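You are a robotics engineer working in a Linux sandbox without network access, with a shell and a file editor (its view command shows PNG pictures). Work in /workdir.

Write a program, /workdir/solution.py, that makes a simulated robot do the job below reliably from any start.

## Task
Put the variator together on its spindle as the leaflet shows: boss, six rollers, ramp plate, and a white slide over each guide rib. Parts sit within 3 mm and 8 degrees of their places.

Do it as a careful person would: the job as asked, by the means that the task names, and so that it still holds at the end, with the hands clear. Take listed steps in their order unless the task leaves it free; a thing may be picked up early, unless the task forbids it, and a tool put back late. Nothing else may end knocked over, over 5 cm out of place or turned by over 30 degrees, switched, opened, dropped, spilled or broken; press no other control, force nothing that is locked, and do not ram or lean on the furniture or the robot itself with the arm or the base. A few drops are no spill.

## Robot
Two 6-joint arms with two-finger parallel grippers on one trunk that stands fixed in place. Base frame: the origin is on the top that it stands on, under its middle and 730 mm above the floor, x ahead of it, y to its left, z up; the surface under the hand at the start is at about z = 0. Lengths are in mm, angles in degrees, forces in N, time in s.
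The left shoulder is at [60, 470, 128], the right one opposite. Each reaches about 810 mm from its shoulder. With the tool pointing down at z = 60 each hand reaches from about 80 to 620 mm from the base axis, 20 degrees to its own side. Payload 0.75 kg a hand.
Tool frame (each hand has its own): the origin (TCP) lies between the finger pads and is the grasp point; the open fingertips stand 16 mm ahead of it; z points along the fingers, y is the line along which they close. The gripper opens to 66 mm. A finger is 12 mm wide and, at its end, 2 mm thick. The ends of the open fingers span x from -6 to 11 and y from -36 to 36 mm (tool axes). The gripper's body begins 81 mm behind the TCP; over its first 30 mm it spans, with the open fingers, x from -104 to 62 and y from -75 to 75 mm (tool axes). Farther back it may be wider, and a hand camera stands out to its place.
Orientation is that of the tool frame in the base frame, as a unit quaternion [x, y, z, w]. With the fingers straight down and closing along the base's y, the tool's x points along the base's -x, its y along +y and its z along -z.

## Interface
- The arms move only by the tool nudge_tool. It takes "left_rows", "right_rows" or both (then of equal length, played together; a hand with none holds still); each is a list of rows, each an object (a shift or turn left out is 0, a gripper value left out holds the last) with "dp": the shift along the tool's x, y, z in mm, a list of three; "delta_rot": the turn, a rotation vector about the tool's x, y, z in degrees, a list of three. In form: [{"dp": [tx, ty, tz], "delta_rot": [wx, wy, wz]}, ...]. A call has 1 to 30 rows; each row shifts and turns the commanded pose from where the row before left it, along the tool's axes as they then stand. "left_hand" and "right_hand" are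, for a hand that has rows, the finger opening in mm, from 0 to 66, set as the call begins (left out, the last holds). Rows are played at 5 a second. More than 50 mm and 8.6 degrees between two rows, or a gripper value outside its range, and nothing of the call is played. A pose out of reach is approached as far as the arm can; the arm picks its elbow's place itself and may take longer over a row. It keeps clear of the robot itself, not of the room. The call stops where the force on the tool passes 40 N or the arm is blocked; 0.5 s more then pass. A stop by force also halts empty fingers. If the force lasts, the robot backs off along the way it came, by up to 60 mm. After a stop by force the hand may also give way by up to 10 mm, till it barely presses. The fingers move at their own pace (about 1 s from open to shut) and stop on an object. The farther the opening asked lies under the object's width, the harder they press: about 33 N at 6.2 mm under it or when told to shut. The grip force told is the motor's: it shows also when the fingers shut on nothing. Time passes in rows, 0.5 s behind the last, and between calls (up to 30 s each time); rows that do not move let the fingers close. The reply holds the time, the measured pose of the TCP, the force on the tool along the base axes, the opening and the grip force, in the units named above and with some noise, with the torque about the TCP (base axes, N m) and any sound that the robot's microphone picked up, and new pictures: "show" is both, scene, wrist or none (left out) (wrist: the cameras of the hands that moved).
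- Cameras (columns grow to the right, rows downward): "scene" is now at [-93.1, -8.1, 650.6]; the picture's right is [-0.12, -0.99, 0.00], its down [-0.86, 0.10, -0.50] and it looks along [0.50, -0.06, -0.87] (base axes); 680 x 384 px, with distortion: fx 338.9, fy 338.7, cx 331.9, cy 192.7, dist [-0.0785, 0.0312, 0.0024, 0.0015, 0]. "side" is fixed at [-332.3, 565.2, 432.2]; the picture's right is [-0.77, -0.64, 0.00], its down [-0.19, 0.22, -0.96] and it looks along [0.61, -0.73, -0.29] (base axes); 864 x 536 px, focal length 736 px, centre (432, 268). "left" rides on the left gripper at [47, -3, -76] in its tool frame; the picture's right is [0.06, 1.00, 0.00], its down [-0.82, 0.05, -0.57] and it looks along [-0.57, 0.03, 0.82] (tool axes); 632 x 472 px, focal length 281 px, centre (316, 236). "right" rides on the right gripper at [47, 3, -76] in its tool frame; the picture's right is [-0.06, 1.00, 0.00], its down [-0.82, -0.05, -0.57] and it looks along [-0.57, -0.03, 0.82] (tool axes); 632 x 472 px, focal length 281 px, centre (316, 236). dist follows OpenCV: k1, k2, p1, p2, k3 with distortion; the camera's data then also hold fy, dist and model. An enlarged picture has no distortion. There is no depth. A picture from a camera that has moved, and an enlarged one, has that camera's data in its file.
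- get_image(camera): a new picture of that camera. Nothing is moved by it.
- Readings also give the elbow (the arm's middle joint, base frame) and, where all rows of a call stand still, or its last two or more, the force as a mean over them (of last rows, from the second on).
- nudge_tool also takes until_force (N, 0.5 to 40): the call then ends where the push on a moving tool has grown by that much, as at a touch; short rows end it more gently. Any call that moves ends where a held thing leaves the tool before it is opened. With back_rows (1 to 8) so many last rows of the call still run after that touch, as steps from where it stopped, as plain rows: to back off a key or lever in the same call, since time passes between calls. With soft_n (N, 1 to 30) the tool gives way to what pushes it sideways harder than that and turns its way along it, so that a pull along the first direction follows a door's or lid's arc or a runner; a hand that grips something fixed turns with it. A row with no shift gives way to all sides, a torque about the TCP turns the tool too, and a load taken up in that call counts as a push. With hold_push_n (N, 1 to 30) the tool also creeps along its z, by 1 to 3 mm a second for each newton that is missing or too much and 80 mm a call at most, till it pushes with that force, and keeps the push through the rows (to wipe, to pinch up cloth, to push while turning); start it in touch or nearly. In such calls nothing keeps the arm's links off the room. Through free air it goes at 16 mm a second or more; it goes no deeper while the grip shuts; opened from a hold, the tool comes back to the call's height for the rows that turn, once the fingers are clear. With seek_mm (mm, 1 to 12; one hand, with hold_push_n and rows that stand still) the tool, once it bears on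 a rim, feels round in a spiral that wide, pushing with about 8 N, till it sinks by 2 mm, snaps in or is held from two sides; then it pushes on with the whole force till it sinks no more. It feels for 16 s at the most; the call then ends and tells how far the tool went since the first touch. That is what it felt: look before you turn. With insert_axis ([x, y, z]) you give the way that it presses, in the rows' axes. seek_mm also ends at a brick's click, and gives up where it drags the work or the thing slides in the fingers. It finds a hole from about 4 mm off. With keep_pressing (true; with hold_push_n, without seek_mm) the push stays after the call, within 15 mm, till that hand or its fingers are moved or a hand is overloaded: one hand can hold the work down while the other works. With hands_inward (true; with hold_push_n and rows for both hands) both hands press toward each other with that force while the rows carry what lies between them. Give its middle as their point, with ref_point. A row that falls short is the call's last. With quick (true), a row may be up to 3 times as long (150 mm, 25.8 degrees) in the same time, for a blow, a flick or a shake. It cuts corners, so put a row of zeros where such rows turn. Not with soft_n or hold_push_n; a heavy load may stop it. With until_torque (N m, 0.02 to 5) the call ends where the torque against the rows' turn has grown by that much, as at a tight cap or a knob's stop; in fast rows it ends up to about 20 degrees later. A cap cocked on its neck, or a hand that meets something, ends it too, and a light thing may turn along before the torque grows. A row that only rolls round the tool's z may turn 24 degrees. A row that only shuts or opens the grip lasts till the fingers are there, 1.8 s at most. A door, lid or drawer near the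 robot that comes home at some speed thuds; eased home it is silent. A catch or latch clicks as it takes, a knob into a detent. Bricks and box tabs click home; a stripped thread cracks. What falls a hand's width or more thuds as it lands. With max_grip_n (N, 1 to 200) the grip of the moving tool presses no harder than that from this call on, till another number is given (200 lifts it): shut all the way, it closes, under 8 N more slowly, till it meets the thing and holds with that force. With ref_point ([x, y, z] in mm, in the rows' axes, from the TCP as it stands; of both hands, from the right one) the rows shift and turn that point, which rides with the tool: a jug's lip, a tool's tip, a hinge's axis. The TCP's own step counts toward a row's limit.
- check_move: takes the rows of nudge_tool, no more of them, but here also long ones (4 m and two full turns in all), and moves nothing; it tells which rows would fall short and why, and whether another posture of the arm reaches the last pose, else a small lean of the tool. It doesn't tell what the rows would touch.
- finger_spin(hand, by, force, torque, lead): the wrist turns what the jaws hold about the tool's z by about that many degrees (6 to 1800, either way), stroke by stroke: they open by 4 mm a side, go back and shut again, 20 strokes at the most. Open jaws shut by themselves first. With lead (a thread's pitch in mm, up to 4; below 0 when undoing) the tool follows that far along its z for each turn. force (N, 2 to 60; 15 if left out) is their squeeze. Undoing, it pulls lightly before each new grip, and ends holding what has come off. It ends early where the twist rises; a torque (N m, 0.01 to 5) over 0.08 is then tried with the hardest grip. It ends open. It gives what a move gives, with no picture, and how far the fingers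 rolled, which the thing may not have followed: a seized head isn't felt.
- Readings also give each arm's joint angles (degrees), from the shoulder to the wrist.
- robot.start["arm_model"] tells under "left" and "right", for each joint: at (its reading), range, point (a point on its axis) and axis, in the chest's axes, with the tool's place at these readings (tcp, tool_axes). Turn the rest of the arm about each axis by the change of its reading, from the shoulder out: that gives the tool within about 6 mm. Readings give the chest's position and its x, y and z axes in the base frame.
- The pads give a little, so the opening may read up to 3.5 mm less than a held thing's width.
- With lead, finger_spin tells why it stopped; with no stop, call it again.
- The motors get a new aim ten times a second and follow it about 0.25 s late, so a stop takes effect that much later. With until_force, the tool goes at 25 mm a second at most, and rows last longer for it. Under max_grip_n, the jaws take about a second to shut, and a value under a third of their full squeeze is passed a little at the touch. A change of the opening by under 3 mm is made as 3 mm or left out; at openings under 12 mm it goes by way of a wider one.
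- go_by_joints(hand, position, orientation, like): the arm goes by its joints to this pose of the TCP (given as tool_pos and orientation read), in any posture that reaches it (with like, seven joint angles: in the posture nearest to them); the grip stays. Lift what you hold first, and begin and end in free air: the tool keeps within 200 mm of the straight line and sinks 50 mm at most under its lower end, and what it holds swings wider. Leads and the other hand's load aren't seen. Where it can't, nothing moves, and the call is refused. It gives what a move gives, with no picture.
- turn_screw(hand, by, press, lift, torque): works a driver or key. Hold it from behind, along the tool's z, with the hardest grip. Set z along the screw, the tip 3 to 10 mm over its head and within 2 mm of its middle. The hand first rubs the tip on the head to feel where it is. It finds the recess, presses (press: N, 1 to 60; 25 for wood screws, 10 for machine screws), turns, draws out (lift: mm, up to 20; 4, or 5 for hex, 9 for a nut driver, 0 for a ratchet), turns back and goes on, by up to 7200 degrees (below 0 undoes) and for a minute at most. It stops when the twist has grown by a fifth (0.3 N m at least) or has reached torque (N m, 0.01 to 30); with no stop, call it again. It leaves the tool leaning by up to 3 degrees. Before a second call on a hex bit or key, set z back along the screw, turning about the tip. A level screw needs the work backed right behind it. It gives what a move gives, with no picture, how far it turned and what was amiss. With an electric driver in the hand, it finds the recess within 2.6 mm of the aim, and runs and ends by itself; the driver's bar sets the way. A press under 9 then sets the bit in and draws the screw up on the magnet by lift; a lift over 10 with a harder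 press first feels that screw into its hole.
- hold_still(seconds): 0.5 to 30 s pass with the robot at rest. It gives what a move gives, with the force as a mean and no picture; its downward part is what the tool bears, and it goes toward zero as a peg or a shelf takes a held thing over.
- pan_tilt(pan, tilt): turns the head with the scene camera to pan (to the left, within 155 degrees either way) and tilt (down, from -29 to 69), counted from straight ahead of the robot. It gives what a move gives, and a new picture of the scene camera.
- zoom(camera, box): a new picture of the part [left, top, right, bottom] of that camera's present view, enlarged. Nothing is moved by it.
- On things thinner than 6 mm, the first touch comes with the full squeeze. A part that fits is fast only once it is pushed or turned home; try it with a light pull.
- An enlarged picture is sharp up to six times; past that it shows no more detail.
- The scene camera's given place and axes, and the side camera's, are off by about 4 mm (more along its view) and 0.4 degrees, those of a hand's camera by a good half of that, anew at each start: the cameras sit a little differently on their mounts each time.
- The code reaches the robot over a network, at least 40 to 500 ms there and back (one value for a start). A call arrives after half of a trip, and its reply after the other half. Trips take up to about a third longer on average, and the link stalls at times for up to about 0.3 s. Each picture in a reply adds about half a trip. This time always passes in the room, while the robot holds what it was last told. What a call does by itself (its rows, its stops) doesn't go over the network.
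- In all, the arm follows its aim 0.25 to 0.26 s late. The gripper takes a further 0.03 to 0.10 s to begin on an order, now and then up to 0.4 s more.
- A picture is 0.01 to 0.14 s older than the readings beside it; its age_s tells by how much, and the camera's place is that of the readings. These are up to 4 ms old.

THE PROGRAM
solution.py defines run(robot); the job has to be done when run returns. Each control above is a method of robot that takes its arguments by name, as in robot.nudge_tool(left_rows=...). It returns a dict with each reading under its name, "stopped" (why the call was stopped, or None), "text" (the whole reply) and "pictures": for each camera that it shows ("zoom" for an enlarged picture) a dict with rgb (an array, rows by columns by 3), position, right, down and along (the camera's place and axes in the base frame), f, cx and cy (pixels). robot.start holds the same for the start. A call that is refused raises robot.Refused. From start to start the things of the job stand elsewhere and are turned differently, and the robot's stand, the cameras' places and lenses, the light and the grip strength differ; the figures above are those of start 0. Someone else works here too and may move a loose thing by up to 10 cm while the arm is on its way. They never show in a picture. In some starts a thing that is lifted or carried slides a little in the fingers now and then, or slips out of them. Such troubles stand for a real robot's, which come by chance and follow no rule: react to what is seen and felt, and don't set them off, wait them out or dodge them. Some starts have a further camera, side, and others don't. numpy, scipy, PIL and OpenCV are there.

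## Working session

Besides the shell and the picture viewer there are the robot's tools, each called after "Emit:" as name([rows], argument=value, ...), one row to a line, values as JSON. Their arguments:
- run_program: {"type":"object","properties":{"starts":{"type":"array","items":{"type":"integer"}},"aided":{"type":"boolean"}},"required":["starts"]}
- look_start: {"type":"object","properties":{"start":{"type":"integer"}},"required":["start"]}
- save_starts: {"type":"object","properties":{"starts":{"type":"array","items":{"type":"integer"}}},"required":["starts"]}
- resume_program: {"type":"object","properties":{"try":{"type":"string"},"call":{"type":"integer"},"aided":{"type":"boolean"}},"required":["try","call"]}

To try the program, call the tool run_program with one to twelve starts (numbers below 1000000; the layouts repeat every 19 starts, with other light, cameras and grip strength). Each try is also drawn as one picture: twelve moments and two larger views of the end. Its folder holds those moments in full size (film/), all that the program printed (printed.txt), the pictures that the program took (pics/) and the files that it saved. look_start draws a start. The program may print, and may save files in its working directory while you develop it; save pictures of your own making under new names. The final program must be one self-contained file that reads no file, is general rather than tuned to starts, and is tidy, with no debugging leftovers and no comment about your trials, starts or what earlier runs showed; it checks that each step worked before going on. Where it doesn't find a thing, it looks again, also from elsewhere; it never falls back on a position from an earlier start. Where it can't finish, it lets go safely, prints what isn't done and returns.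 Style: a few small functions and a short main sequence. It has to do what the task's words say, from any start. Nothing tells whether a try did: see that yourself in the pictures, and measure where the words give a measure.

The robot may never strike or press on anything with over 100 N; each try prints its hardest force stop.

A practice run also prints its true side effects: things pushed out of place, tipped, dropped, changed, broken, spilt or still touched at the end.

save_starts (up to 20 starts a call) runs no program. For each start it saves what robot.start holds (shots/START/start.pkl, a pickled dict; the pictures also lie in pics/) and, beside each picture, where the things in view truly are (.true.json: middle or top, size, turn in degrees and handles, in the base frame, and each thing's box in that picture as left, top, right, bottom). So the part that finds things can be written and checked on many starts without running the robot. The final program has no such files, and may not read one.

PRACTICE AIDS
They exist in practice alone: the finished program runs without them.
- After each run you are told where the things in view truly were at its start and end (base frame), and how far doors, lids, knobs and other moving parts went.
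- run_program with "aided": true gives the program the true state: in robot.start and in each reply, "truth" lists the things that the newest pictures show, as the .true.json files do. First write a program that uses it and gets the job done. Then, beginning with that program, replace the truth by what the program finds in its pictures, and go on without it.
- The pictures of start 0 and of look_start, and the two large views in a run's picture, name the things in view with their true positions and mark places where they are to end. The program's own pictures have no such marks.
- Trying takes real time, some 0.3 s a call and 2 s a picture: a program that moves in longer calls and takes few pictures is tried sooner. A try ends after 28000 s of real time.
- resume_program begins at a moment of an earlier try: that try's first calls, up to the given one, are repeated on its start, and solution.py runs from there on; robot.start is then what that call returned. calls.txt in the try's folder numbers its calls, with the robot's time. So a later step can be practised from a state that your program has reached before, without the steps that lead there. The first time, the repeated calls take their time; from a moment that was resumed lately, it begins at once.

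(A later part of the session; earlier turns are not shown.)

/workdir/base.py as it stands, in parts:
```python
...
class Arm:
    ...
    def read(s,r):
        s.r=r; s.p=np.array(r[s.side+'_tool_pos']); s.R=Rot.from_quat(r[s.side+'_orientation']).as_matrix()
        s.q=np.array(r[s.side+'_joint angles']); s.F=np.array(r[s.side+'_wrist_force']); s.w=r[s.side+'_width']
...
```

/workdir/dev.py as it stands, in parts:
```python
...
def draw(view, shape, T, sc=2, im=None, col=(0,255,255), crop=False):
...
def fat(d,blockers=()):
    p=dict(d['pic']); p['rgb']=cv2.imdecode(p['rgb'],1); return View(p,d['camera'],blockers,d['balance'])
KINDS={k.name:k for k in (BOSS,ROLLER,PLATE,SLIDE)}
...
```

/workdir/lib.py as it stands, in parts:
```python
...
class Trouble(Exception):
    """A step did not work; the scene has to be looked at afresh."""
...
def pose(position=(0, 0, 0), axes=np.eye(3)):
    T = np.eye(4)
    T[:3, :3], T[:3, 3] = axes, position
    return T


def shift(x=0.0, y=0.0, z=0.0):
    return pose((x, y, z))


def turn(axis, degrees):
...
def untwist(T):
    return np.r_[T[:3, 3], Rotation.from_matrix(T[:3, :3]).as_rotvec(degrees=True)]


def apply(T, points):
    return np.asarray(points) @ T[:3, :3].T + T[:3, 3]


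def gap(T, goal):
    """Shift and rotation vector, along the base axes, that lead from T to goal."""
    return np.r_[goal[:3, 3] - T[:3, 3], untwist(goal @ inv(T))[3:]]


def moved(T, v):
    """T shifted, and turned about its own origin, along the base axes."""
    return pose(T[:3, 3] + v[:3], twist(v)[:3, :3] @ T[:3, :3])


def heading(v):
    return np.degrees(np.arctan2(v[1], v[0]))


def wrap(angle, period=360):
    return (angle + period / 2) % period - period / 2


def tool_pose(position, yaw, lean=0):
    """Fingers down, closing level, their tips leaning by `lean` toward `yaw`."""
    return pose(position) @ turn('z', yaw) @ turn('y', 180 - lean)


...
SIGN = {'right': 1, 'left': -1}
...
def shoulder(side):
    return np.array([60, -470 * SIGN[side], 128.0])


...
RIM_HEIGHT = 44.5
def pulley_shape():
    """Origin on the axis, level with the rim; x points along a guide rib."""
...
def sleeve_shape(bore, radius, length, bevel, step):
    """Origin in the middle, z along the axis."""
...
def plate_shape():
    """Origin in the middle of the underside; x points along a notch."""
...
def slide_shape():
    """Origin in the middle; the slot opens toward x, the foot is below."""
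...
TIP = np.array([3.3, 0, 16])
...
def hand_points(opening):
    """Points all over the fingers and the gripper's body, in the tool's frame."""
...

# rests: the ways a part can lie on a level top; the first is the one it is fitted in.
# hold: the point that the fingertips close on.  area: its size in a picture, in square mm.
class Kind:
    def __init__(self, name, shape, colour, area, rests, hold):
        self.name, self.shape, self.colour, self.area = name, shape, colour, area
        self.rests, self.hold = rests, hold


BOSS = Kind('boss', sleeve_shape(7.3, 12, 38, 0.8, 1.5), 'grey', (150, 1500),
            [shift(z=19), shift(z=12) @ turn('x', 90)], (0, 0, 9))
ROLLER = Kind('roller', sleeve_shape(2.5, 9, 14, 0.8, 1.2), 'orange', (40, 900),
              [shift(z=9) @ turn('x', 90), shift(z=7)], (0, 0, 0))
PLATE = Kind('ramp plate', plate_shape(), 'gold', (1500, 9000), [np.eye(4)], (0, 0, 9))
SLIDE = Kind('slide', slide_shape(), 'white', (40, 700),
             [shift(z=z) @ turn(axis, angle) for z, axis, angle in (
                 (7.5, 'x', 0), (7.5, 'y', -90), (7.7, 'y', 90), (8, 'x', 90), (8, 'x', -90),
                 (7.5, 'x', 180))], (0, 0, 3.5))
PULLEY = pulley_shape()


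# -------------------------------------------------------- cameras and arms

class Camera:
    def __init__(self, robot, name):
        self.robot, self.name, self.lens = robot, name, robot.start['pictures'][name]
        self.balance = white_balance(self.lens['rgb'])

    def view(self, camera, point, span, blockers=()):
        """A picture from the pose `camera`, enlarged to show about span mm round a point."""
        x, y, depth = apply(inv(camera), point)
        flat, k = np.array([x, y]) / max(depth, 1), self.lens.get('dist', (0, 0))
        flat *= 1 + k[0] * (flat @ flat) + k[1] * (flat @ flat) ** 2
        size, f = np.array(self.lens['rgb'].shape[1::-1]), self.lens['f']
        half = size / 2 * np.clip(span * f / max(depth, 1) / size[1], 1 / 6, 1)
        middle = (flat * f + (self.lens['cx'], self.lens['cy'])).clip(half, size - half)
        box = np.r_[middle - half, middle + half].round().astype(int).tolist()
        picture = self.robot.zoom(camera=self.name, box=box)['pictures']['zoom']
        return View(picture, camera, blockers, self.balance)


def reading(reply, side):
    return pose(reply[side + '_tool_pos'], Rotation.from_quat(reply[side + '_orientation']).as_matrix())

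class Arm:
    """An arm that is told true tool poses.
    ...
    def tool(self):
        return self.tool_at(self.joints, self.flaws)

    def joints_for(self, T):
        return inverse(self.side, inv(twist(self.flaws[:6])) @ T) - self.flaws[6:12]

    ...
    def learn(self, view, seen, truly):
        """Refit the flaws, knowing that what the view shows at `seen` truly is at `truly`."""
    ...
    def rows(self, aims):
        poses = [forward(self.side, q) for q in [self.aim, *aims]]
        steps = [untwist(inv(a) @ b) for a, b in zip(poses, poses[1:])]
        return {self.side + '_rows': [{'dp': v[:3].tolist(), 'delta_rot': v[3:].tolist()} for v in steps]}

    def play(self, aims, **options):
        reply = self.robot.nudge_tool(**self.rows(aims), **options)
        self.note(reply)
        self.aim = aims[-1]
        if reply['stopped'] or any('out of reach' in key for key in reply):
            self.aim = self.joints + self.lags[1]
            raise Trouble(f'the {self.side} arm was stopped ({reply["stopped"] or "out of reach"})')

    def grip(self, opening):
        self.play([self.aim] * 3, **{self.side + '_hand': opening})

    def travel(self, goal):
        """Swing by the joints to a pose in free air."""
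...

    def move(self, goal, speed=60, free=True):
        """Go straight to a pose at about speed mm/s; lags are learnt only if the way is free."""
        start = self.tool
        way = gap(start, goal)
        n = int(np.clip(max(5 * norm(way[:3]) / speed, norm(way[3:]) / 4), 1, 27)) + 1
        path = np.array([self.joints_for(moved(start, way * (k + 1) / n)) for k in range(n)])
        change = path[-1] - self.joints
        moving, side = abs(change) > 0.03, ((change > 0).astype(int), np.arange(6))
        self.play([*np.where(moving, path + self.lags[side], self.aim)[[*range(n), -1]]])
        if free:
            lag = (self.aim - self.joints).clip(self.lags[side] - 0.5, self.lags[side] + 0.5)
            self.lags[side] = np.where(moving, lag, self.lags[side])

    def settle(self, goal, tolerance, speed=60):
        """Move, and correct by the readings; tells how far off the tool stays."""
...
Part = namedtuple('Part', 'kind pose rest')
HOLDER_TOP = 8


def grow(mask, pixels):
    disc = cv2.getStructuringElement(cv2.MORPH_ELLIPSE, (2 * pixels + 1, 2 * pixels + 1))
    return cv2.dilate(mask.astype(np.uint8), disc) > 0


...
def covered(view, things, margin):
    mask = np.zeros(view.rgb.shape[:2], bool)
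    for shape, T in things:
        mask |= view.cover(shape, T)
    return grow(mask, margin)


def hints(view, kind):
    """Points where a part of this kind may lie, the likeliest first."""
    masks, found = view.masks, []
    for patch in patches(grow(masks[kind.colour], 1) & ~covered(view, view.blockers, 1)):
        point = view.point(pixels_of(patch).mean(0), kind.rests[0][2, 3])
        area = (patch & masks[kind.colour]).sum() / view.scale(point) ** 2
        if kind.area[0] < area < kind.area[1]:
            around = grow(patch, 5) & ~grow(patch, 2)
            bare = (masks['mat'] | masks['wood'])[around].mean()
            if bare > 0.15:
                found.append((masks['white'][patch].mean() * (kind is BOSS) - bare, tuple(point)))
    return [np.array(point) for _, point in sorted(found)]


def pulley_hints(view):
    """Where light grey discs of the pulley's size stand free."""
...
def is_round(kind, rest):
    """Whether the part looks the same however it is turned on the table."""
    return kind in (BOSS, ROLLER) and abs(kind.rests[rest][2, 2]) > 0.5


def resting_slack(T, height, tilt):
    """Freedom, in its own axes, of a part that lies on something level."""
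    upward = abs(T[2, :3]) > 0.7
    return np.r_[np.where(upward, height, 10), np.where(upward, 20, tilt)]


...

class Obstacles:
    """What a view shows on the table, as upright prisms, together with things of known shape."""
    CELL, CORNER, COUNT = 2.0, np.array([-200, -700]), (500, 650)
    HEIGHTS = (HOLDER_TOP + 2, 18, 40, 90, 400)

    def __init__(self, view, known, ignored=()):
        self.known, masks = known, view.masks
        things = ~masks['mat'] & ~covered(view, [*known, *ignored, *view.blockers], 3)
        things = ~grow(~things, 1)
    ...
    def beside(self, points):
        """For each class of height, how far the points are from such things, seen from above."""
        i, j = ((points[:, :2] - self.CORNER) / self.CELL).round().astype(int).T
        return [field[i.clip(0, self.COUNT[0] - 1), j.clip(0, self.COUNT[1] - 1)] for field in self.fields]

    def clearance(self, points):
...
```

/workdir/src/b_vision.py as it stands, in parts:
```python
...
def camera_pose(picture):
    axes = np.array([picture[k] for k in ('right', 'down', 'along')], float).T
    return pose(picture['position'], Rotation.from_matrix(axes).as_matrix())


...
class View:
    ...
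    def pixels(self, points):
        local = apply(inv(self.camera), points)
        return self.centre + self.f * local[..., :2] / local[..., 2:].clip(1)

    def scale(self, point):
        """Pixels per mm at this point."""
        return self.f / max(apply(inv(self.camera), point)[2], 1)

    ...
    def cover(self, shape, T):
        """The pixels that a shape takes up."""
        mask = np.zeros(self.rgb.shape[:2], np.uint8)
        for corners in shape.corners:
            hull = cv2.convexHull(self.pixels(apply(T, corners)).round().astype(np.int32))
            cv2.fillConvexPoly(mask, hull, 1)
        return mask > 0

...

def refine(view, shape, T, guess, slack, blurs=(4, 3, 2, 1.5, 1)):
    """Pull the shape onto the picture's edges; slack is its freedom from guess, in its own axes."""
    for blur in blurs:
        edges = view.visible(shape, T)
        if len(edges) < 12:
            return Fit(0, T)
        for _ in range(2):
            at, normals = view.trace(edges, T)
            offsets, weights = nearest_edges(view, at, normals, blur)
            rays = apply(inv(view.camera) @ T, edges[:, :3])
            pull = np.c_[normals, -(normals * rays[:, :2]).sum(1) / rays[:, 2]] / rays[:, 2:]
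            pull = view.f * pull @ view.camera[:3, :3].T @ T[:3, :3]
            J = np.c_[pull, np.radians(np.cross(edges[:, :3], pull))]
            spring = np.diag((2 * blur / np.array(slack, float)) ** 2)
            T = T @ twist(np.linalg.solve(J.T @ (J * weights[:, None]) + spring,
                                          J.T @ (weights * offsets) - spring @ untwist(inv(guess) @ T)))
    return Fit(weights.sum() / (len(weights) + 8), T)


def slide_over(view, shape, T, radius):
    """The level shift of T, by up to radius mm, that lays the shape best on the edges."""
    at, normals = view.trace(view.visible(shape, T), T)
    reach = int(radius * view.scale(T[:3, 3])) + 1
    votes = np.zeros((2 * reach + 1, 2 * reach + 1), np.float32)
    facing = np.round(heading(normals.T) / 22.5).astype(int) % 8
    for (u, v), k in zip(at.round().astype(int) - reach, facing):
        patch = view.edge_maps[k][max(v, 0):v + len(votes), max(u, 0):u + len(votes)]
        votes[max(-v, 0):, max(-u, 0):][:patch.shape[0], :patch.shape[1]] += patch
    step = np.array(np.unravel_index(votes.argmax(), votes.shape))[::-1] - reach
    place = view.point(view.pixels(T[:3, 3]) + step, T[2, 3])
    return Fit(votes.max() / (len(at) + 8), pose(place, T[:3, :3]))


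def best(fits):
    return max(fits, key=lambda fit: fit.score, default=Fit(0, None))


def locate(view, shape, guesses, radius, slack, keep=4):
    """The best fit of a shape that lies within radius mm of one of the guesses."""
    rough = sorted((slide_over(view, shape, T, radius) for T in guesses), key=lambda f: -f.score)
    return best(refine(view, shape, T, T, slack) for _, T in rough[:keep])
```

View /workdir/v/a.png

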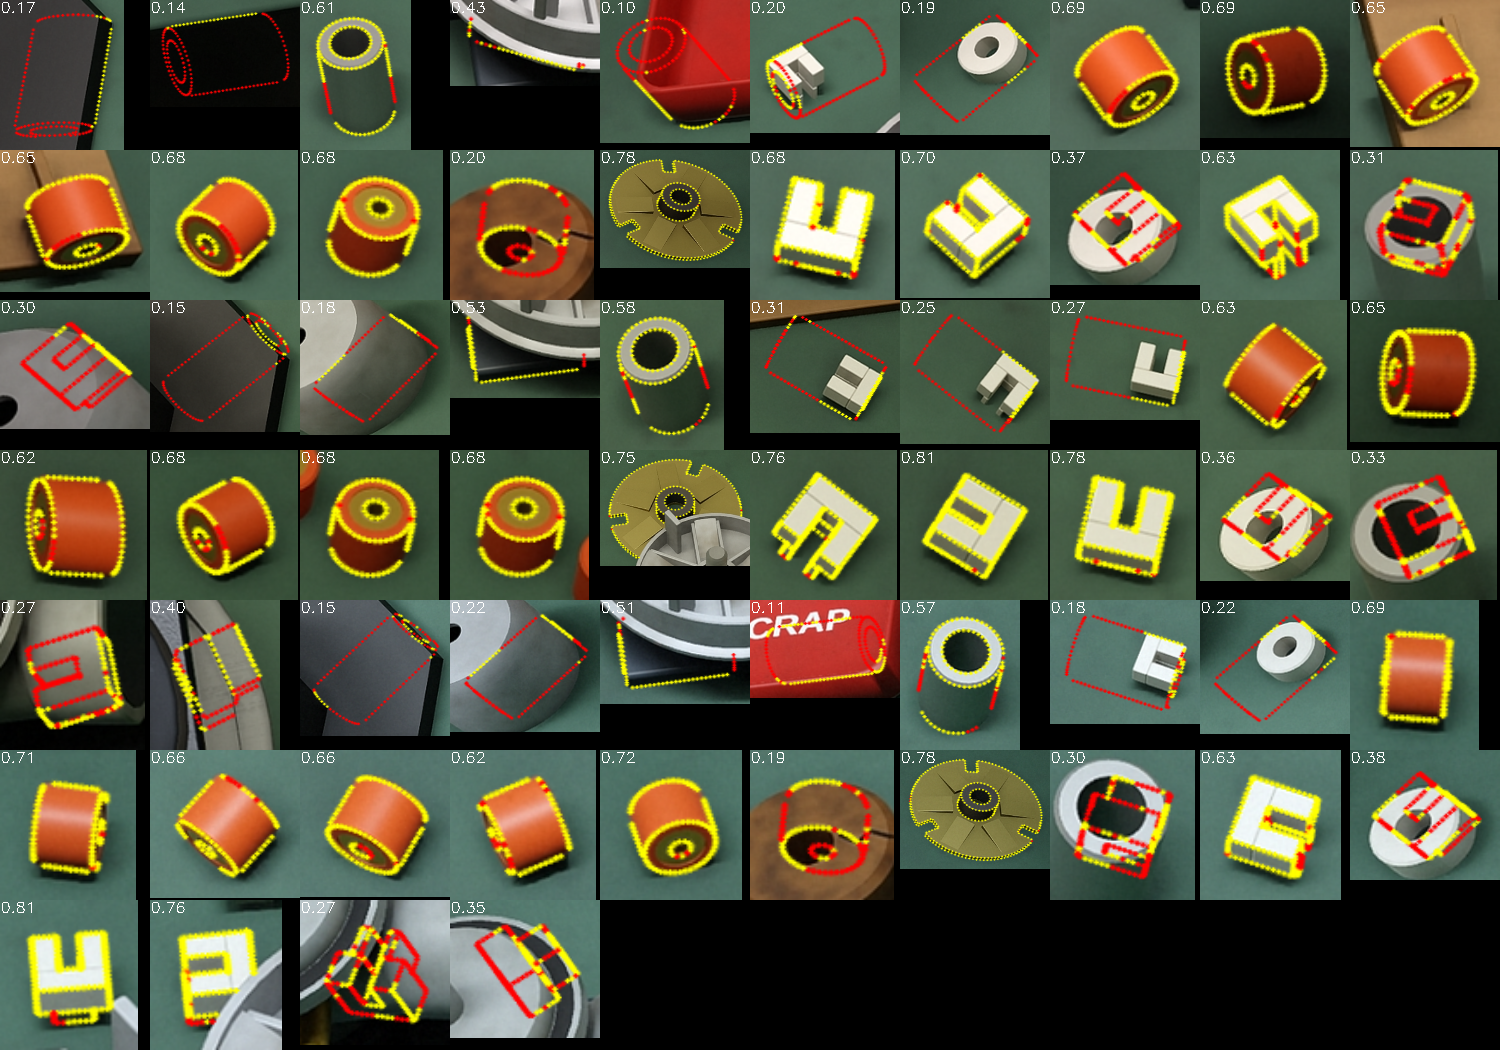

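```bash
cd /workdir && python3 - <<'EOF'
s=open('src/b_vision.py').read()
s=s.replace('''def refine(view, shape, T, guess, slack, blurs=(4, 3, 2, 1.5, 1)):
    """Pull the shape onto the picture's edges; slack is its freedom from guess, in its own axes."""
    for blur in blurs:
''','''def refine(view, shape, T, guess, slack, axes=np.eye(3)):
    """Pull the shape onto the picture's edges; slack is its freedom from guess along the axes."""
    stiffness = np.kron(np.eye(2), axes.T @ guess[:3, :3]) / np.array(slack, float)[:, None]
    for blur in (4, 3, 2, 1.5, 1):
''').replace('''            spring = np.diag((2 * blur / np.array(slack, float)) ** 2)
''','''            spring = (2 * blur) ** 2 * stiffness.T @ stiffness
''').replace('''"""The level shift of T, by up to radius mm, that lays the shape best on the edges."""''','''"""The shift across the view, by up to radius mm, that lays the shape best on the edges."""''').replace('''    place = view.point(view.pixels(T[:3, 3]) + step, T[2, 3])
''','''    place = T[:3, 3] + view.camera[:3, :2] @ step / view.scale(T[:3, 3])
''').replace('''def locate(view, shape, guesses, radius, slack, keep=4):''','''def locate(view, shape, guesses, radius, slack, axes=np.eye(3), keep=4):''').replace('''    rough = sorted((slide_over(view, shape, T, radius) for T in guesses), key=lambda f: -f.score)
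    return best(refine(view, shape, T, T, slack) for _, T in rough[:keep])''','''    rough = sorted(((slide_over(view, shape, T, radius), T) for T in guesses), key=lambda r: -r[0].score)
    return best(refine(view, shape, fit.pose, guess, slack, axes) for fit, guess in rough[:keep])''')
open('src/b_vision.py','w').write(s)

s=open('src/c_models.py').read()
s=s[:s.index('# rests: the ways')]+'''class Kind:
    """A kind of part.

    colour, area: its mask and its size in square mm in a picture.
    rests: the ways it can lie on a level top; the first is the one it is fitted in.
    hold, sizes, width: the point that the fingertips close on, the part's sizes there along its
        axes, and the one of them that the fingers must span for fitting it.
    seats, twins: its places on the pulley, and the turns that leave it looking the same.
    entry, drop: heights over its seat at which it first meets the pulley, and is let go.
    """

    def __init__(self, name, shape, **facts):
        self.name, self.shape = name, shape
        vars(self).update(facts)


def spins(step, start=0):
    return [turn('z', angle) for angle in range(start, 360, step)]


PULLEY = pulley_shape()
BOSS = Kind('boss', sleeve_shape(7.3, 12, 38, 0.8, 1.5), colour='grey', area=(150, 1500),
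            rests=[shift(z=19), shift(z=12) @ turn('x', 90)],
            hold=(0, 0, 11), sizes=(24, 24, 38), width=24,
            seats=[shift(z=-15)], twins=spins(15), entry=66.5, drop=12)
ROLLER = Kind('roller', sleeve_shape(2.5, 9, 14, 0.8, 1.2), colour='orange', area=(40, 900),
              rests=[shift(z=9) @ turn('x', 90), shift(z=7)],
              hold=(0, 0, 0), sizes=(18, 18, 14), width=14,
              seats=[T @ shift(25.3, 0, -6.7) @ turn('x', 90) for T in spins(60, 30)],
              twins=[turn('x', flip) @ T for flip in (0, 180) for T in spins(5)], entry=11, drop=6)
PLATE = Kind('ramp plate', plate_shape(), colour='gold', area=(1500, 9000), rests=[np.eye(4)],
             hold=(0, 0, 9), sizes=(28, 28, 28), width=28,
             seats=[shift(z=4)], twins=spins(120), entry=28.5, drop=0)
SLIDE = Kind('slide', slide_shape(), colour='white', area=(40, 700),
             rests=[shift(z=z) @ turn(axis, angle) for z, axis, angle in (
                 (7.5, 'x', 0), (7.5, 'y', -90), (7.7, 'y', 90), (8, 'x', 90), (8, 'x', -90),
                 (7.5, 'x', 180))],
             hold=(0, 0, 3.5), sizes=(15, 16, 15), width=16,
             seats=[T @ shift(41.6, 0, 7.2) for T in spins(120)], twins=[np.eye(4)], entry=20, drop=0)
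'''
open('src/c_models.py','w').write(s)

s=open('src/e_survey.py').read()
a=s.index('def resting_slack'); b=s.index('class Obstacles')
s=s[:a]+'''def likeness(view, kind, fit):
    """A fit's score, marked down if the part is mostly hidden or has the wrong colour."""
    outline = view.cover(kind.shape, fit.pose)
    shown = outline & ~covered(view, view.blockers, 0)
    masks = view.masks
    tinted = masks[kind.colour] if kind in (ROLLER, PLATE) else masks['grey'] | masks['mat']
    return (fit.score * min(1, 0.4 + (tinted & shown).sum() / (shown.sum() + 1))
            * min(1, 0.5 + shown.sum() / (outline.sum() + 1)))


def recognise(view, kind, point):
    """The part that rests near this point, and a score for how sure that is."""
    options = []
    for rest, lying in enumerate(kind.rests):
        period = 1 if is_round(kind, rest) else {PLATE: 120, SLIDE: 360}.get(kind, 180)
        place = view.point(view.pixels(point), lying[2, 3]) * [1, 1, 0]
        guesses = [pose(place) @ turn('z', yaw) @ lying for yaw in range(0, period, 12)]
        fit = locate(view, kind.shape, guesses, max(kind.sizes) * 0.7, (20, 20, 0.3, 0.5, 0.5, 20))
        options.append((likeness(view, kind, fit) - 0.04 * (rest > 0), rest, fit.pose))
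    score, rest, T = max(options)
    outline = view.cover(kind.shape, T)
    on_holder = view.masks['wood'][grow(outline, 6) & ~grow(outline, 2)].mean() > 0.45
    place = view.point(view.pixels(T[:3, 3]), kind.rests[rest][2, 3] + HOLDER_TOP * on_holder)
    yaw = 0 if is_round(kind, rest) else yaw_between(kind, kind.rests[rest], T)
    return score, Part(kind, pose(place, (turn('z', yaw) @ kind.rests[rest])[:3, :3]), rest)


def yaw_between(kind, A, B):
    """The turn about the vertical that brings a part from pose A to about pose B."""
    k = 2 if kind in (BOSS, ROLLER) else np.argmin(abs(A[2, :3]))
    return wrap(heading(B[:, k]) - heading(A[:, k]))


'''+s[b:]
s=s.replace('''                found.append((masks['white'][patch].mean() * (kind is BOSS) - bare, tuple(point)))''','''                doubt = norm(point - WORK_MIDDLE) / 600 - bare
                found.append((doubt + masks['white'][patch].mean() * (kind is BOSS), tuple(point)))''').replace('HOLDER_TOP = 8\n','HOLDER_TOP = 8\nWORK_MIDDLE = np.array([250, -120, 0])\n')
open('src/e_survey.py','w').write(s)

s=open('src/d_arm.py').read()
s=s.replace('''    def move(self, goal, speed=60, free=True):''','''    def move(self, goal, speed=60, free=True, opening=None):''').replace('''        self.play([*np.where(moving, path + self.lags[side], self.aim)[[*range(n), -1]]])
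''','''        self.play(np.where(moving, path + self.lags[side], self.aim)[[*range(n), -1]], opening)
''').replace('''    def play(self, aims, **options):
        reply''','''    def allows(self, *poses):
        """Whether the robot will go through these poses without meeting itself."""
        stops = [self.aim] + [self.joints_for(T) for T in poses]
        aims = [q for a, b in zip(stops, stops[1:]) for q in np.linspace(a, b, 7)[1:]]
        return not any('fall short' in key for key in self.robot.check_move(**self.rows(aims)))

    def play(self, aims, opening=None, **options):
        if opening is not None:
            options[self.side + '_hand'] = float(opening)
        reply''').replace("self.play([self.aim] * 3, **{self.side + '_hand': opening})","self.play([self.aim] * 3, opening)")
open('src/d_arm.py','w').write(s)
EOF
cat > src/f_plan.py <<'EOF'


# ---------------------------------------------------------------- planning

Grip = namedtuple('Grip', 'cost arm tool width')
Drop = namedtuple('Drop', 'cost target seat')
SWING_HEIGHT = 138
GRIP_GAP, RELEASE_GAP = 8, 4


def raised(T, by):
    return shift(z=by) @ T


def above(T):
    return raised(T, SWING_HEIGHT - T[2, 3])


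def behind(T):
    """Back along the fingers, to the height at which the arm swings freely."""
    return T @ shift(z=(SWING_HEIGHT - T[2, 3]) / T[2, 2])


def lean_of(T):
    return heading([-T[2, 2], -T[2, 0]])


def strain(arm, T, start, opening, obstacles):
    """How awkward it is to come from start to the pose T; infinite if it can't be done."""
    leeway = min(arm.leeway(T), arm.leeway(start))
    if leeway < 3:
        return np.inf
    hand = hand_points(opening)
    room = obstacles.clearance(np.vstack([apply(T, hand), apply(start, hand[::3])]))
    return 30 / leeway + 0.08 * abs(lean_of(T)) + 10 * np.exp(-room / 2) if room > -3 else np.inf


def grips(part, arms, obstacles):
    """All ways to take a resting part, the easiest first."""
    kind, found = part.kind, []
    point = apply(part.pose, kind.hold)
    point[2] = max(point[2], part.pose[2, 3] - kind.rests[part.rest][2, 3] + 7)
    first = yaw_between(kind, kind.rests[part.rest], part.pose)
    yaws = range(0, 360, 15) if is_round(kind, part.rest) or kind is PLATE else first + np.arange(4) * 90
    for arm, yaw, lean in itertools.product(arms, yaws, (0, 10, -10, 20, -20, 35, -35, 45, -45, 55)):
        T = tool_pose(point, yaw, lean) @ pose((0, 0, 2) - TIP)
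        width = kind.sizes[np.argmax(abs(T[:3, 1] @ part.pose[:3, :3]))]
        cost = strain(arm, T, behind(T), width + GRIP_GAP, obstacles) + 0.1 * max(lean - 20, 0)
        found += [Grip(cost, arm, T, width)] if cost < np.inf else []
    return sorted(found, key=lambda grip: grip.cost)


def best_seat(arm, kind, held, seats, obstacles):
    """The easiest of the free seats for a part that has the pose `held` in the tool's frame."""
    options = [Drop(np.inf, None, None)]
    for (number, seat), twin in itertools.product(seats.items(), kind.twins):
        T = raised(seat @ twin, kind.drop) @ inv(held)
        if T[2, 2] < -0.8:
            cost = strain(arm, T, above(T), kind.width + RELEASE_GAP, obstacles)
            options.append(Drop(cost, seat @ twin, number))
    return min(options, key=lambda drop: drop.cost)


def rest_of(kind, T):
    if kind in (BOSS, ROLLER):
        return int(np.argmin([abs(abs(T[2, 2]) - abs(rest[2, 2])) for rest in kind.rests]))
    return int(np.argmax([rest[2, :3] @ T[2, :3] for rest in kind.rests]))


def quarter_turns(rest):
    """How often a part that rests like this has to be tipped before it can be fitted."""
    return (0, 1, 1, 1, 1, 2)[rest]


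def free_spots(obstacles):
    """Bare places on the mat that both arms reach with ease."""
    spots = np.array(list(itertools.product(range(110, 290, 15), range(-190, 50, 15), (0,))), float)
    room = np.min(obstacles.beside(spots) + [norm(spots[:, :2] - T[:2, 3], axis=1) - 60
                                             for _, T in obstacles.known], axis=0)
    for _ in range(3):
        yield spots[np.argmax(room)]
        room[norm(spots - spots[np.argmax(room)], axis=1) < 50] = 0


def best_spot(part, grip, spots, obstacles):
    """Where and how to set a part down so that it is easier to take the next time."""
    held, options = inv(grip.tool) @ part.pose, [Drop(np.inf, None, None)]
    for spot, yaw, tip in itertools.product(spots, range(0, 360, 30), (0, 90, -90)):
        lean = lean_of(grip.tool) + tip
        target = tool_pose(spot, yaw, lean) @ held
        rest = rest_of(part.kind, target)
        if abs(lean) < 56 and quarter_turns(rest) <= max(quarter_turns(part.rest) - 1, 0):
            target[:3, 3] = spot + part.kind.rests[rest][:3, 3]
            T = target @ inv(held)
            options.append(Drop(strain(grip.arm, T, behind(T), grip.width + GRIP_GAP, obstacles),
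                                target, None))
    return min(options, key=lambda drop: drop.cost)


def plans(part, arms, seats, obstacles):
    """Pairs of a grip and a drop, the best first: straight to a seat, or by way of the mat."""
    kind, options = part.kind, []
    ways = grips(part, arms, obstacles)
    direct = [g for g in ways if g.arm.side == 'right' and part.rest == 0 and g.width == kind.width]
    for grip in direct[:{ROLLER: 3, BOSS: 8}.get(kind, 40)]:
        drop = best_seat(grip.arm, kind, inv(grip.tool) @ part.pose, seats, obstacles)
        options.append((grip.cost + drop.cost, grip, drop))
    if min([np.inf] + [option[0] for option in options]) > 12:
        spots = list(free_spots(obstacles))
        for grip in [g for g in ways if part.rest == 0 or abs(lean_of(g.tool)) > 30][:16]:
            drop = best_spot(part, grip, spots, obstacles)
            options.append((grip.cost + drop.cost + 8, grip, drop))
    return sorted((option for option in options if option[0] < np.inf), key=lambda option: option[0])
EOF
cat > src/g_bench.py <<'EOF'


# ------------------------------------------------------------ the work bench

class Bench:
    """The robot, its arms and cameras, and what is known of the pulley and the fitted parts."""

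    def __init__(self, robot):
        self.robot, self.scene = robot, Camera(robot, 'scene')
        self.right, self.left = self.arms = [Arm(robot, side) for side in SIGN]
        self.head, self.head_flaw, self.pulley = None, np.eye(4), None
        self.fitted, self.decoys = {}, []

    def things(self):
        return [(PULLEY, self.pulley)] + [(kind.shape, T) for (kind, _), T in self.fitted.items()]

    def free_seats(self, kind):
        return {k: self.pulley @ seat for k, seat in enumerate(kind.seats) if (kind, k) not in self.fitted}

    def park(self):
        for arm in self.arms:
            home = tool_pose((280, -390 * SIGN[arm.side], 270), 0)
            if norm(gap(arm.tool, home)[:3]) > 60:
                arm.travel(home)

    def turn_head(self, pan, tilt):
        if self.head is None or self.head[0] != (pan, tilt):
            self.head = (pan, tilt), camera_pose(self.robot.pan_tilt(pan=pan, tilt=tilt)['pictures']['scene'])

    def look(self, point, span):
        blockers = self.things() if self.pulley is not None else []
        return self.scene.view(self.head[1] @ self.head_flaw, point, span, blockers)

    def overview(self, pan=-8, tilt=60):
        self.park()
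        self.turn_head(pan, tilt)
        return self.look(apply(self.head[1], (0, 0, 750)), 600)


def find_pulley(bench):
    """Find the pulley, and true up the scene camera by its known height and level."""
    for pan, tilt in ((-8, 60), (-30, 55), (20, 55)):
        for point in pulley_hints(bench.overview(pan, tilt)):
            view = bench.look(point, 190)
            fit = locate(view, PULLEY, [pose(point) @ turn('z', a) for a in range(0, 120, 6)], 35,
                         (40, 40, 20, 2, 2, 10))
            if fit.score > 0.58:
                middle = view.point(view.pixels(fit.pose[:3, 3]), RIM_HEIGHT)
                bench.pulley = pose(middle) @ turn('z', heading(fit.pose[:, 0]))
                bench.head_flaw = inv(view.camera) @ bench.pulley @ inv(fit.pose) @ view.camera
                return
    raise Trouble('the pulley is nowhere to be seen')


def viewpoint(point, yaw, lean, distance):
    """A tool pose whose camera sees the point past the fingers, from that distance."""
    return tool_pose(point, yaw, lean) @ shift(0.2 * distance - 47, 0, 76 - distance)


def sight_pulley(bench, arm, view):
    """Calibrate the arm on a view of the pulley; tells how far it lay from where it was expected."""
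    guesses, radius = [bench.pulley], 4
    if len(arm.sightings) < 3:
        off = (-4, 0, 4) if not arm.sightings else (-1.5, 1.5)
        guesses = [moved(bench.pulley, np.r_[0, 0, 5, turns]) for turns in itertools.product(off, repeat=3)]
        radius = 45
    fit = locate(view, PULLEY, guesses, radius, (30, 30, 30, 10, 10, 10), keep=8)
    fit = refine(view, PULLEY, fit.pose, fit.pose, (30, 30, 30, 10, 10, 10))
    if fit.score < 0.58:
        return np.inf
    arm.learn(view, fit.pose, bench.pulley)
    return norm(gap(fit.pose, bench.pulley)[:3])


def calibrate(bench, arm):
    """Look at the pulley from several sides until the arm knows its flaws."""
    outward = heading(bench.pulley[:3, 3] - shoulder(arm.side))
    wanted = len(arm.sightings) + 5
    for yaw, lean, distance in ((0, 20, 210), (100, 0, 180), (140, -20, 170), (-100, -20, 170),
                                (0, 45, 190), (-40, 35, 200), (40, 35, 200), (0, 35, 280),
                                (-60, 30, 250), (60, 30, 250), (0, 0, 170), (-140, 0, 170)):
        T = viewpoint(bench.pulley[:3, 3], outward + yaw, lean, distance)
        if len(arm.sightings) < wanted and arm.leeway(T) > 3:
            arm.travel(T)
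            arm.grip(66)
            sight_pulley(bench, arm, arm.look(bench.pulley[:3, 3], 175, bench.things()[1:]))
    if len(arm.sightings) < 3:
        raise Trouble(f'the {arm.side} hand camera does not find the pulley')


def loose_parts(bench, kind, overview):
    """The parts of this kind that the scene camera shows on the table, one by one."""
    for point in hints(overview, kind):
        if not any(k is kind and norm(point - p) < 4 for k, p in bench.decoys):
            score, part = recognise(bench.look(point, 170 if kind is PLATE else 80), kind, point)
            if score > 0.48:
                yield part
            else:
                bench.decoys.append((kind, point))
EOF
cat > src/h_skills.py <<'EOF'


# ------------------------------------------------------------------ handling

def sight_part(bench, arm, part):
    """The part as the hand camera sees it from close by."""
    kind, spread = part.kind, max(part.kind.sizes)
    view = arm.look(part.pose[:3, 3], 150 if kind is PLATE else 3 * spread + 30, bench.things())
    guesses = [moved(part.pose, np.array([0, 0, z, 0, 0, yaw])) for z in (0, -6, 6) for yaw in (0, -8, 8)]
    fit = locate(view, kind.shape, guesses, 18, (20, 20, 3, 1, 1, 15))
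    if likeness(view, kind, fit) < 0.42:
        raise Trouble(f'the {kind.name} is not where it was')
    yaw = 0 if is_round(kind, part.rest) else yaw_between(kind, part.pose, fit.pose)
    return part._replace(pose=moved(part.pose, np.r_[gap(part.pose, fit.pose)[:3], 0, 0, yaw]))


def check_hold(arm, kind, width):
    if not width - 4 < arm.width < width + 1.5:
        raise Trouble(f'the {kind.name} is not in the fingers')


def pick(bench, part, grip):
    """Take a part and lift it; gives its pose in the tool's frame."""
    arm, T, held = grip.arm, grip.tool, inv(grip.tool) @ part.pose
    arm.travel(behind(T))
    for _ in range(3):
        arm.move(T @ shift(z=-45), opening=grip.width + GRIP_GAP)
        part = sight_part(bench, arm, part)
        T, planned = part.pose @ inv(held), T
        if norm(gap(T, planned)[:3]) < 8:
            break
    arm.move(T @ shift(z=-20), 40)
    if arm.settle(T, 1.2, 25) > 3:
        raise Trouble(f'the fingers do not get down to the {part.kind.name}')
    held = inv(arm.tool) @ part.pose
    arm.grip(0)
    check_hold(arm, part.kind, grip.width)
    away = (part.pose - bench.pulley)[:3, 3] * (1, 1, 0)
    overhang = max(0, 62 + np.abs(np.vstack(part.kind.shape.corners)[:, :2]).max() - norm(away))
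    T = pose(away / norm(away) * overhang) @ T
    arm.move(raised(T, 8), 30)
    arm.move(behind(T), 90)
    check_hold(arm, part.kind, grip.width)
    return held


def sight_held(arm, view, kind, held):
    """The held part's pose in the tool's frame, as the hand camera sees it."""
    middle = pose(held[:3, 3])
    guesses = [arm.tool @ middle @ turn('y', swing) @ shift(z=z) @ inv(middle) @ held
               for swing in (0, -8, 8) for z in (0, 3)]
    fit = locate(view, kind.shape, guesses, 5, (3, 1, 2, 1, 8, 3), arm.tool[:3, :3])
    if fit.score < 0.4:
        raise Trouble(f'the {kind.name} is not seen in the fingers')
    return inv(arm.tool) @ fit.pose


def let_go(arm, width):
    arm.grip(width + RELEASE_GAP)
    arm.move(arm.tool @ shift(z=-20), 30)
    arm.move(above(arm.tool) if arm.leeway(above(arm.tool)) > 1 else behind(arm.tool), 90)


def set_down(arm, kind, held, width, target):
    """Put the held part on the mat."""
    T = target @ inv(held)
    arm.travel(behind(T))
    check_hold(arm, kind, width)
    arm.move(raised(T, 15))
    arm.move(raised(T, -1), 15, free=False)
    let_go(arm, width)


def insert(bench, kind, held, drop):
    """Bring the held part over its seat, line it up by sight, and lower it in."""
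    arm = bench.right
    over = raised(drop.target, kind.entry + 8)
    arm.travel(above(over @ inv(held)) if over[2, 3] < SWING_HEIGHT - 20 else raised(over @ inv(held), 15))
    check_hold(arm, kind, kind.width)
    arm.move(over @ inv(held))
    view = arm.look((arm.tool @ held)[:3, 3], 130)
    held = sight_held(arm, view, kind, held)
    view.blockers += bench.things()[1:] + [(kind.shape, arm.tool @ held)]
    sight_pulley(bench, arm, view)
    T = drop.target @ inv(held)
    arm.settle(raised(T, kind.entry + 2), 0.4, 8)
    for height in np.linspace(kind.entry - 4, kind.drop, 5):
        arm.move(raised(T, height), 8, free=False)
    let_go(arm, kind.width)
    bench.fitted[kind, drop.seat] = drop.target


def next_move(bench, kind):
    """The best way to bring one more part of this kind on."""
    overview, options = bench.overview(), []
    for part in loose_parts(bench, kind, overview):
        obstacles = Obstacles(overview, bench.things(), [(kind.shape, part.pose)])
        for cost, grip, drop in plans(part, bench.arms, bench.free_seats(kind), obstacles)[:6]:
            if grip.arm.allows(behind(grip.tool), grip.tool):
                options.append((cost, part, grip, drop))
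                break
        if options and (options[-1][0] < 25 or len(kind.seats) == 1):
            break
    if not options:
        raise Trouble(f'no {kind.name} is seen that can be taken')
    return min(options, key=lambda option: option[0])[1:]


def advance(bench, kind):
    part, grip, drop = next_move(bench, kind)
    if not grip.arm.sightings:
        return calibrate(bench, grip.arm)
    held = pick(bench, part, grip)
    if drop.seat is None:
        set_down(grip.arm, kind, held, grip.width, drop.target)
    else:
        insert(bench, kind, held, drop)
EOF
cat >> dev.py <<'EOF'
import os
CLOCK=[0]; SHOT=[0]
def say(*a): print(f'{CLOCK[0]:6.1f}',*a)
def trace():
    g=globals()
    def wrapf(owner,name,after):
        f=getattr(owner,name) if owner else g[name]
        def w(*a,**k):
            try: r=f(*a,**k)
            except Trouble as e:
                if not getattr(e,'told',0): say('  !!',name,e); e.told=1
                raise
            after(r,*a,**k); return r
        if owner: setattr(owner,name,w)
        else: g[name]=w
    def snap(name,view,items):
        im=None
        for sh,T in items: im=draw(view,sh,T,1,im)
        SHOT[0]+=1; cv2.imwrite(f'{SHOT[0]:03d}_{name}.jpg',im); return SHOT[0]
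    def note(r,s,reply): CLOCK[0]=reply['time']; s.F=np.array(reply[s.side+'_wrist_force']); s.last=reply
    wrapf(Arm,'note',note)
    wrapf(Arm,'move',lambda r,s,goal,speed=60,free=True,**k:say('    move',speed,goal[:3,3].round(1),'off',gap(goal,s.tool),'F',s.F,'w',s.width))
    def loc(r,view,shape,guesses,*a,**k):
        LAST[:]=[view,shape,r,guesses[0]]
    LAST=[]; wrapf(None,'locate',loc)
    def fitted(name):
        def f(r,*a,**k):
            view,shape,fit,guess=LAST; say(' ',name,'#',snap(name,view,[(shape,fit.pose)]),f'{fit.score:.2f}','gap',gap(guess,fit.pose),*([untwist(r)] if name=='sight_held' else [r] if name=='sight_pulley' else []))
        return f
    for n in ('sight_part','sight_held','sight_pulley'): wrapf(None,n,fitted(n))
    wrapf(None,'recognise',lambda r,view,kind,p:say('  recognise',kind.name,f'{r[0]:.2f}',r[1].pose[:3,3].round(),'rest',r[1].rest))
    wrapf(None,'next_move',lambda r,b,kind:say('PLAN',kind.name,r[0].pose[:3,3].round(),'rest',r[0].rest,r[1].arm.side,f'yaw {heading(-r[1].tool[:,0]):.0f} lean {lean_of(r[1].tool):.0f} w {r[1].width} cost {r[1].cost:.1f} -> seat {r[2].seat}',r[2].target[:3,3].round(),f'lean {lean_of(r[2].target@inv(r[0].pose)@r[1].tool):.0f} cost {r[2].cost:.1f}'))
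    wrapf(None,'calibrate',lambda r,b,arm:say('CAL',arm.side,len(arm.sightings),arm.flaws,'pulley',b.pulley[:3,3]))
EOF
cat > exp.py <<'EOF'
def run(robot):
    trace()
    bench=Bench(robot); find_pulley(bench); calibrate(bench,bench.right)
    for k in range(3):
        if bench.free_seats(BOSS): advance(bench,BOSS)
    for k in range(2): advance(bench,ROLLER)
    bench.park(); bench.look(bench.pulley[:3,3],150)
EOF
./build.sh exp.py; cat > t1.py <<'EOF'
from lib import *
class R:
    start=pickle.load(open('shots/1/start.pkl','rb'))
import sys
for run in ['013_start20','013_start26','013_start29']:
    v,cam,cam2,W,z,LOG=pickle.load(open(f'runs/{run}/log.pkl','rb')); b=Bench(R); b.pulley=W; v=fat(v,b.things())
    for name,p,d in LOG:
        kind=KINDS[name]; sc,part=recognise(fat(d,b.things()),kind,p)
        if sc<.48: continue
        t=time.time(); o=Obstacles(v,b.things(),[(kind.shape,part.pose)]); P=plans(part,b.arms,b.free_seats(kind),o)
        if not P: print(name,part.pose[:3,3],'NONE'); continue
        c,g,dr=P[0]
        print(f'{name:10} {sc:.2f}',part.pose[:3,3].round(),part.rest,len(P),g.arm.side,f'lean {lean_of(g.tool):.0f} w {g.width} cost {g.cost:.1f} -> {dr.seat} lean {lean_of(dr.target@inv(part.pose)@g.tool):.0f} {dr.cost:.1f}  {time.time()-t:.1f}s',dr.target[:3,3].round())
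EOF
python3 t1.py
```

```text
boss       0.60 [444.  35.  19.] 0 8 right lean 20 w 24 cost 3.5 -> 0 lean 20 7.7  0.4s [ 342. -118.   30.]
roller     0.68 [274. -57.   9.] 0 3 right lean 0 w 14 cost 1.1 -> 5 lean 15 7.5  0.7s [ 367. -118.   38.]
roller     0.69 [ 323. -425.    9.] 0 3 right lean 0 w 14 cost 1.3 -> 5 lean 15 7.5  0.7s [ 367. -118.   38.]
roller     0.65 [ 261. -218.   17.] 0 3 right lean 0 w 14 cost 1.6 -> 5 lean 15 7.5  0.7s [ 367. -118.   38.]
roller     0.65 [ 207. -333.   17.] 0 3 right lean 0 w 14 cost 2.0 -> 5 lean 15 7.5  0.7s [ 367. -118.   38.]
roller     0.68 [ 437. -178.    9.] 0 3 right lean 10 w 14 cost 2.1 -> 5 lean 15 7.5  0.7s [ 367. -118.   38.]
roller     0.68 [ 398. -293.    7.] 1 9 right lean -35 w 18 cost 6.4 -> None lean 55 7.1  0.4s [ 110. -100.    9.]
ramp plate 0.78 [ 429. -408.    0.] 0 40 right lean 0 w 28 cost 1.0 -> 0 lean 0 0.9  0.3s [ 342. -118.   48.]
slide      0.68 [184. -67.   8.] 0 11 right lean 0 w 16 cost 0.8 -> 2 lean 0 0.9  0.1s [ 342. -160.   52.]
slide      0.70 [ 233. -147.    8.] 0 12 right lean 0 w 16 cost 0.8 -> 1 lean 0 0.9  0.1s [306. -97.  52.]
slide      0.63 [438. -57.   8.] 0 7 right lean 10 w 16 cost 2.2 -> 2 lean 10 1.7  0.1s [ 342. -160.   52.]
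boss [243.5  -48.03  12.  ] NONE
boss       0.58 [229.  75.  19.] 0 8 right lean 10 w 24 cost 2.0 -> 0 lean 10 5.2  0.4s [283. -74.  30.]
roller     0.62 [125. -83.   9.] 0 3 right lean 0 w 14 cost 1.1 -> 1 lean -15 7.4  0.7s [271. -52.  38.]
roller     0.65 [ 333. -379.    9.] 0 3 right lean 0 w 14 cost 1.2 -> 1 lean -15 7.4  0.7s [271. -52.  38.]
roller     0.62 [  24. -233.    9.] 0 3 right lean 0 w 14 cost 1.7 -> 1 lean -15 7.4  0.7s [271. -52.  38.]
roller     0.68 [ 420. -187.    9.] 0 4 right lean -20 w 14 cost 11.8 -> 1 lean -15 7.4  0.3s [271. -52.  38.]
roller     0.68 [ 355. -194.    7.] 1 9 right lean -35 w 18 cost 6.5 -> None lean 55 10.8  0.4s [215.  20.   9.]
roller     0.68 [ 372. -176.    7.] 1 10 left lean 45 w 18 cost 22.2 -> None lean -45 13.1  0.4s [215.  20.   9.]
ramp plate 0.74 [373. -58.   0.] 0 40 right lean 0 w 28 cost 1.4 -> 0 lean 0 1.0  0.4s [283. -74.  48.]
slide      0.76 [  77. -177.    8.] 0 14 right lean 0 w 16 cost 1.0 -> 2 lean 0 0.9  0.1s [ 283. -116.   52.]
slide      0.81 [ 159. -217.    8.] 0 12 right lean 0 w 16 cost 1.1 -> 1 lean 0 0.9  0.1s [247. -54.  52.]
slide      0.78 [164. -82.   8.] 0 13 right lean 0 w 16 cost 0.8 -> 2 lean 0 0.9  0.1s [ 283. -116.   52.]
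boss [294.24 -42.2   12.  ] NONE
boss       0.57 [ 175. -126.   19.] 0 8 right lean 0 w 24 cost 0.7 -> 0 lean 0 3.3  0.4s [335. -69.  30.]
roller     0.69 [ 475. -159.    9.] 0 3 right lean -10 w 14 cost 2.2 -> 0 lean 15 7.5  0.7s [347. -47.  38.]
roller     0.71 [480. -69.   9.] 0 3 right lean -10 w 14 cost 4.2 -> 0 lean 15 7.5  0.7s [347. -47.  38.]
roller     0.66 [176.  52.   9.] 0 3 right lean 0 w 14 cost 1.7 -> 0 lean 15 7.5  0.7s [347. -47.  38.]
roller     0.65 [235.  10.   9.] 0 3 right lean 0 w 14 cost 1.4 -> 0 lean 15 7.5  0.7s [347. -47.  38.]
roller     0.61 [316.  32.   9.] 0 3 right lean -10 w 14 cost 2.6 -> 0 lean 15 7.5  0.7s [347. -47.  38.]
roller     0.72 [473.  16.   9.] 0 16 right lean -20 w 18 cost 5.4 -> None lean -20 3.0  0.3s [140. -25.   9.]
ramp plate 0.78 [ 434. -353.    0.] 0 40 right lean 0 w 28 cost 1.0 -> 0 lean 0 1.0  0.3s [335. -69.  48.]
slide      0.63 [201. -86.   8.] 0 5 right lean 0 w 16 cost 0.8 -> 2 lean 0 0.9  0.1s [ 335. -110.   52.]
slide      0.81 [433. -35.   8.] 0 6 right lean -10 w 16 cost 2.5 -> 1 lean -10 1.8  0.1s [299. -48.  52.]
slide      0.76 [401. -25.   8.] 0 23 left lean -35 w 16 cost 4.4 -> None lean -35 4.1  0.4s [140. -25.   8.]
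```

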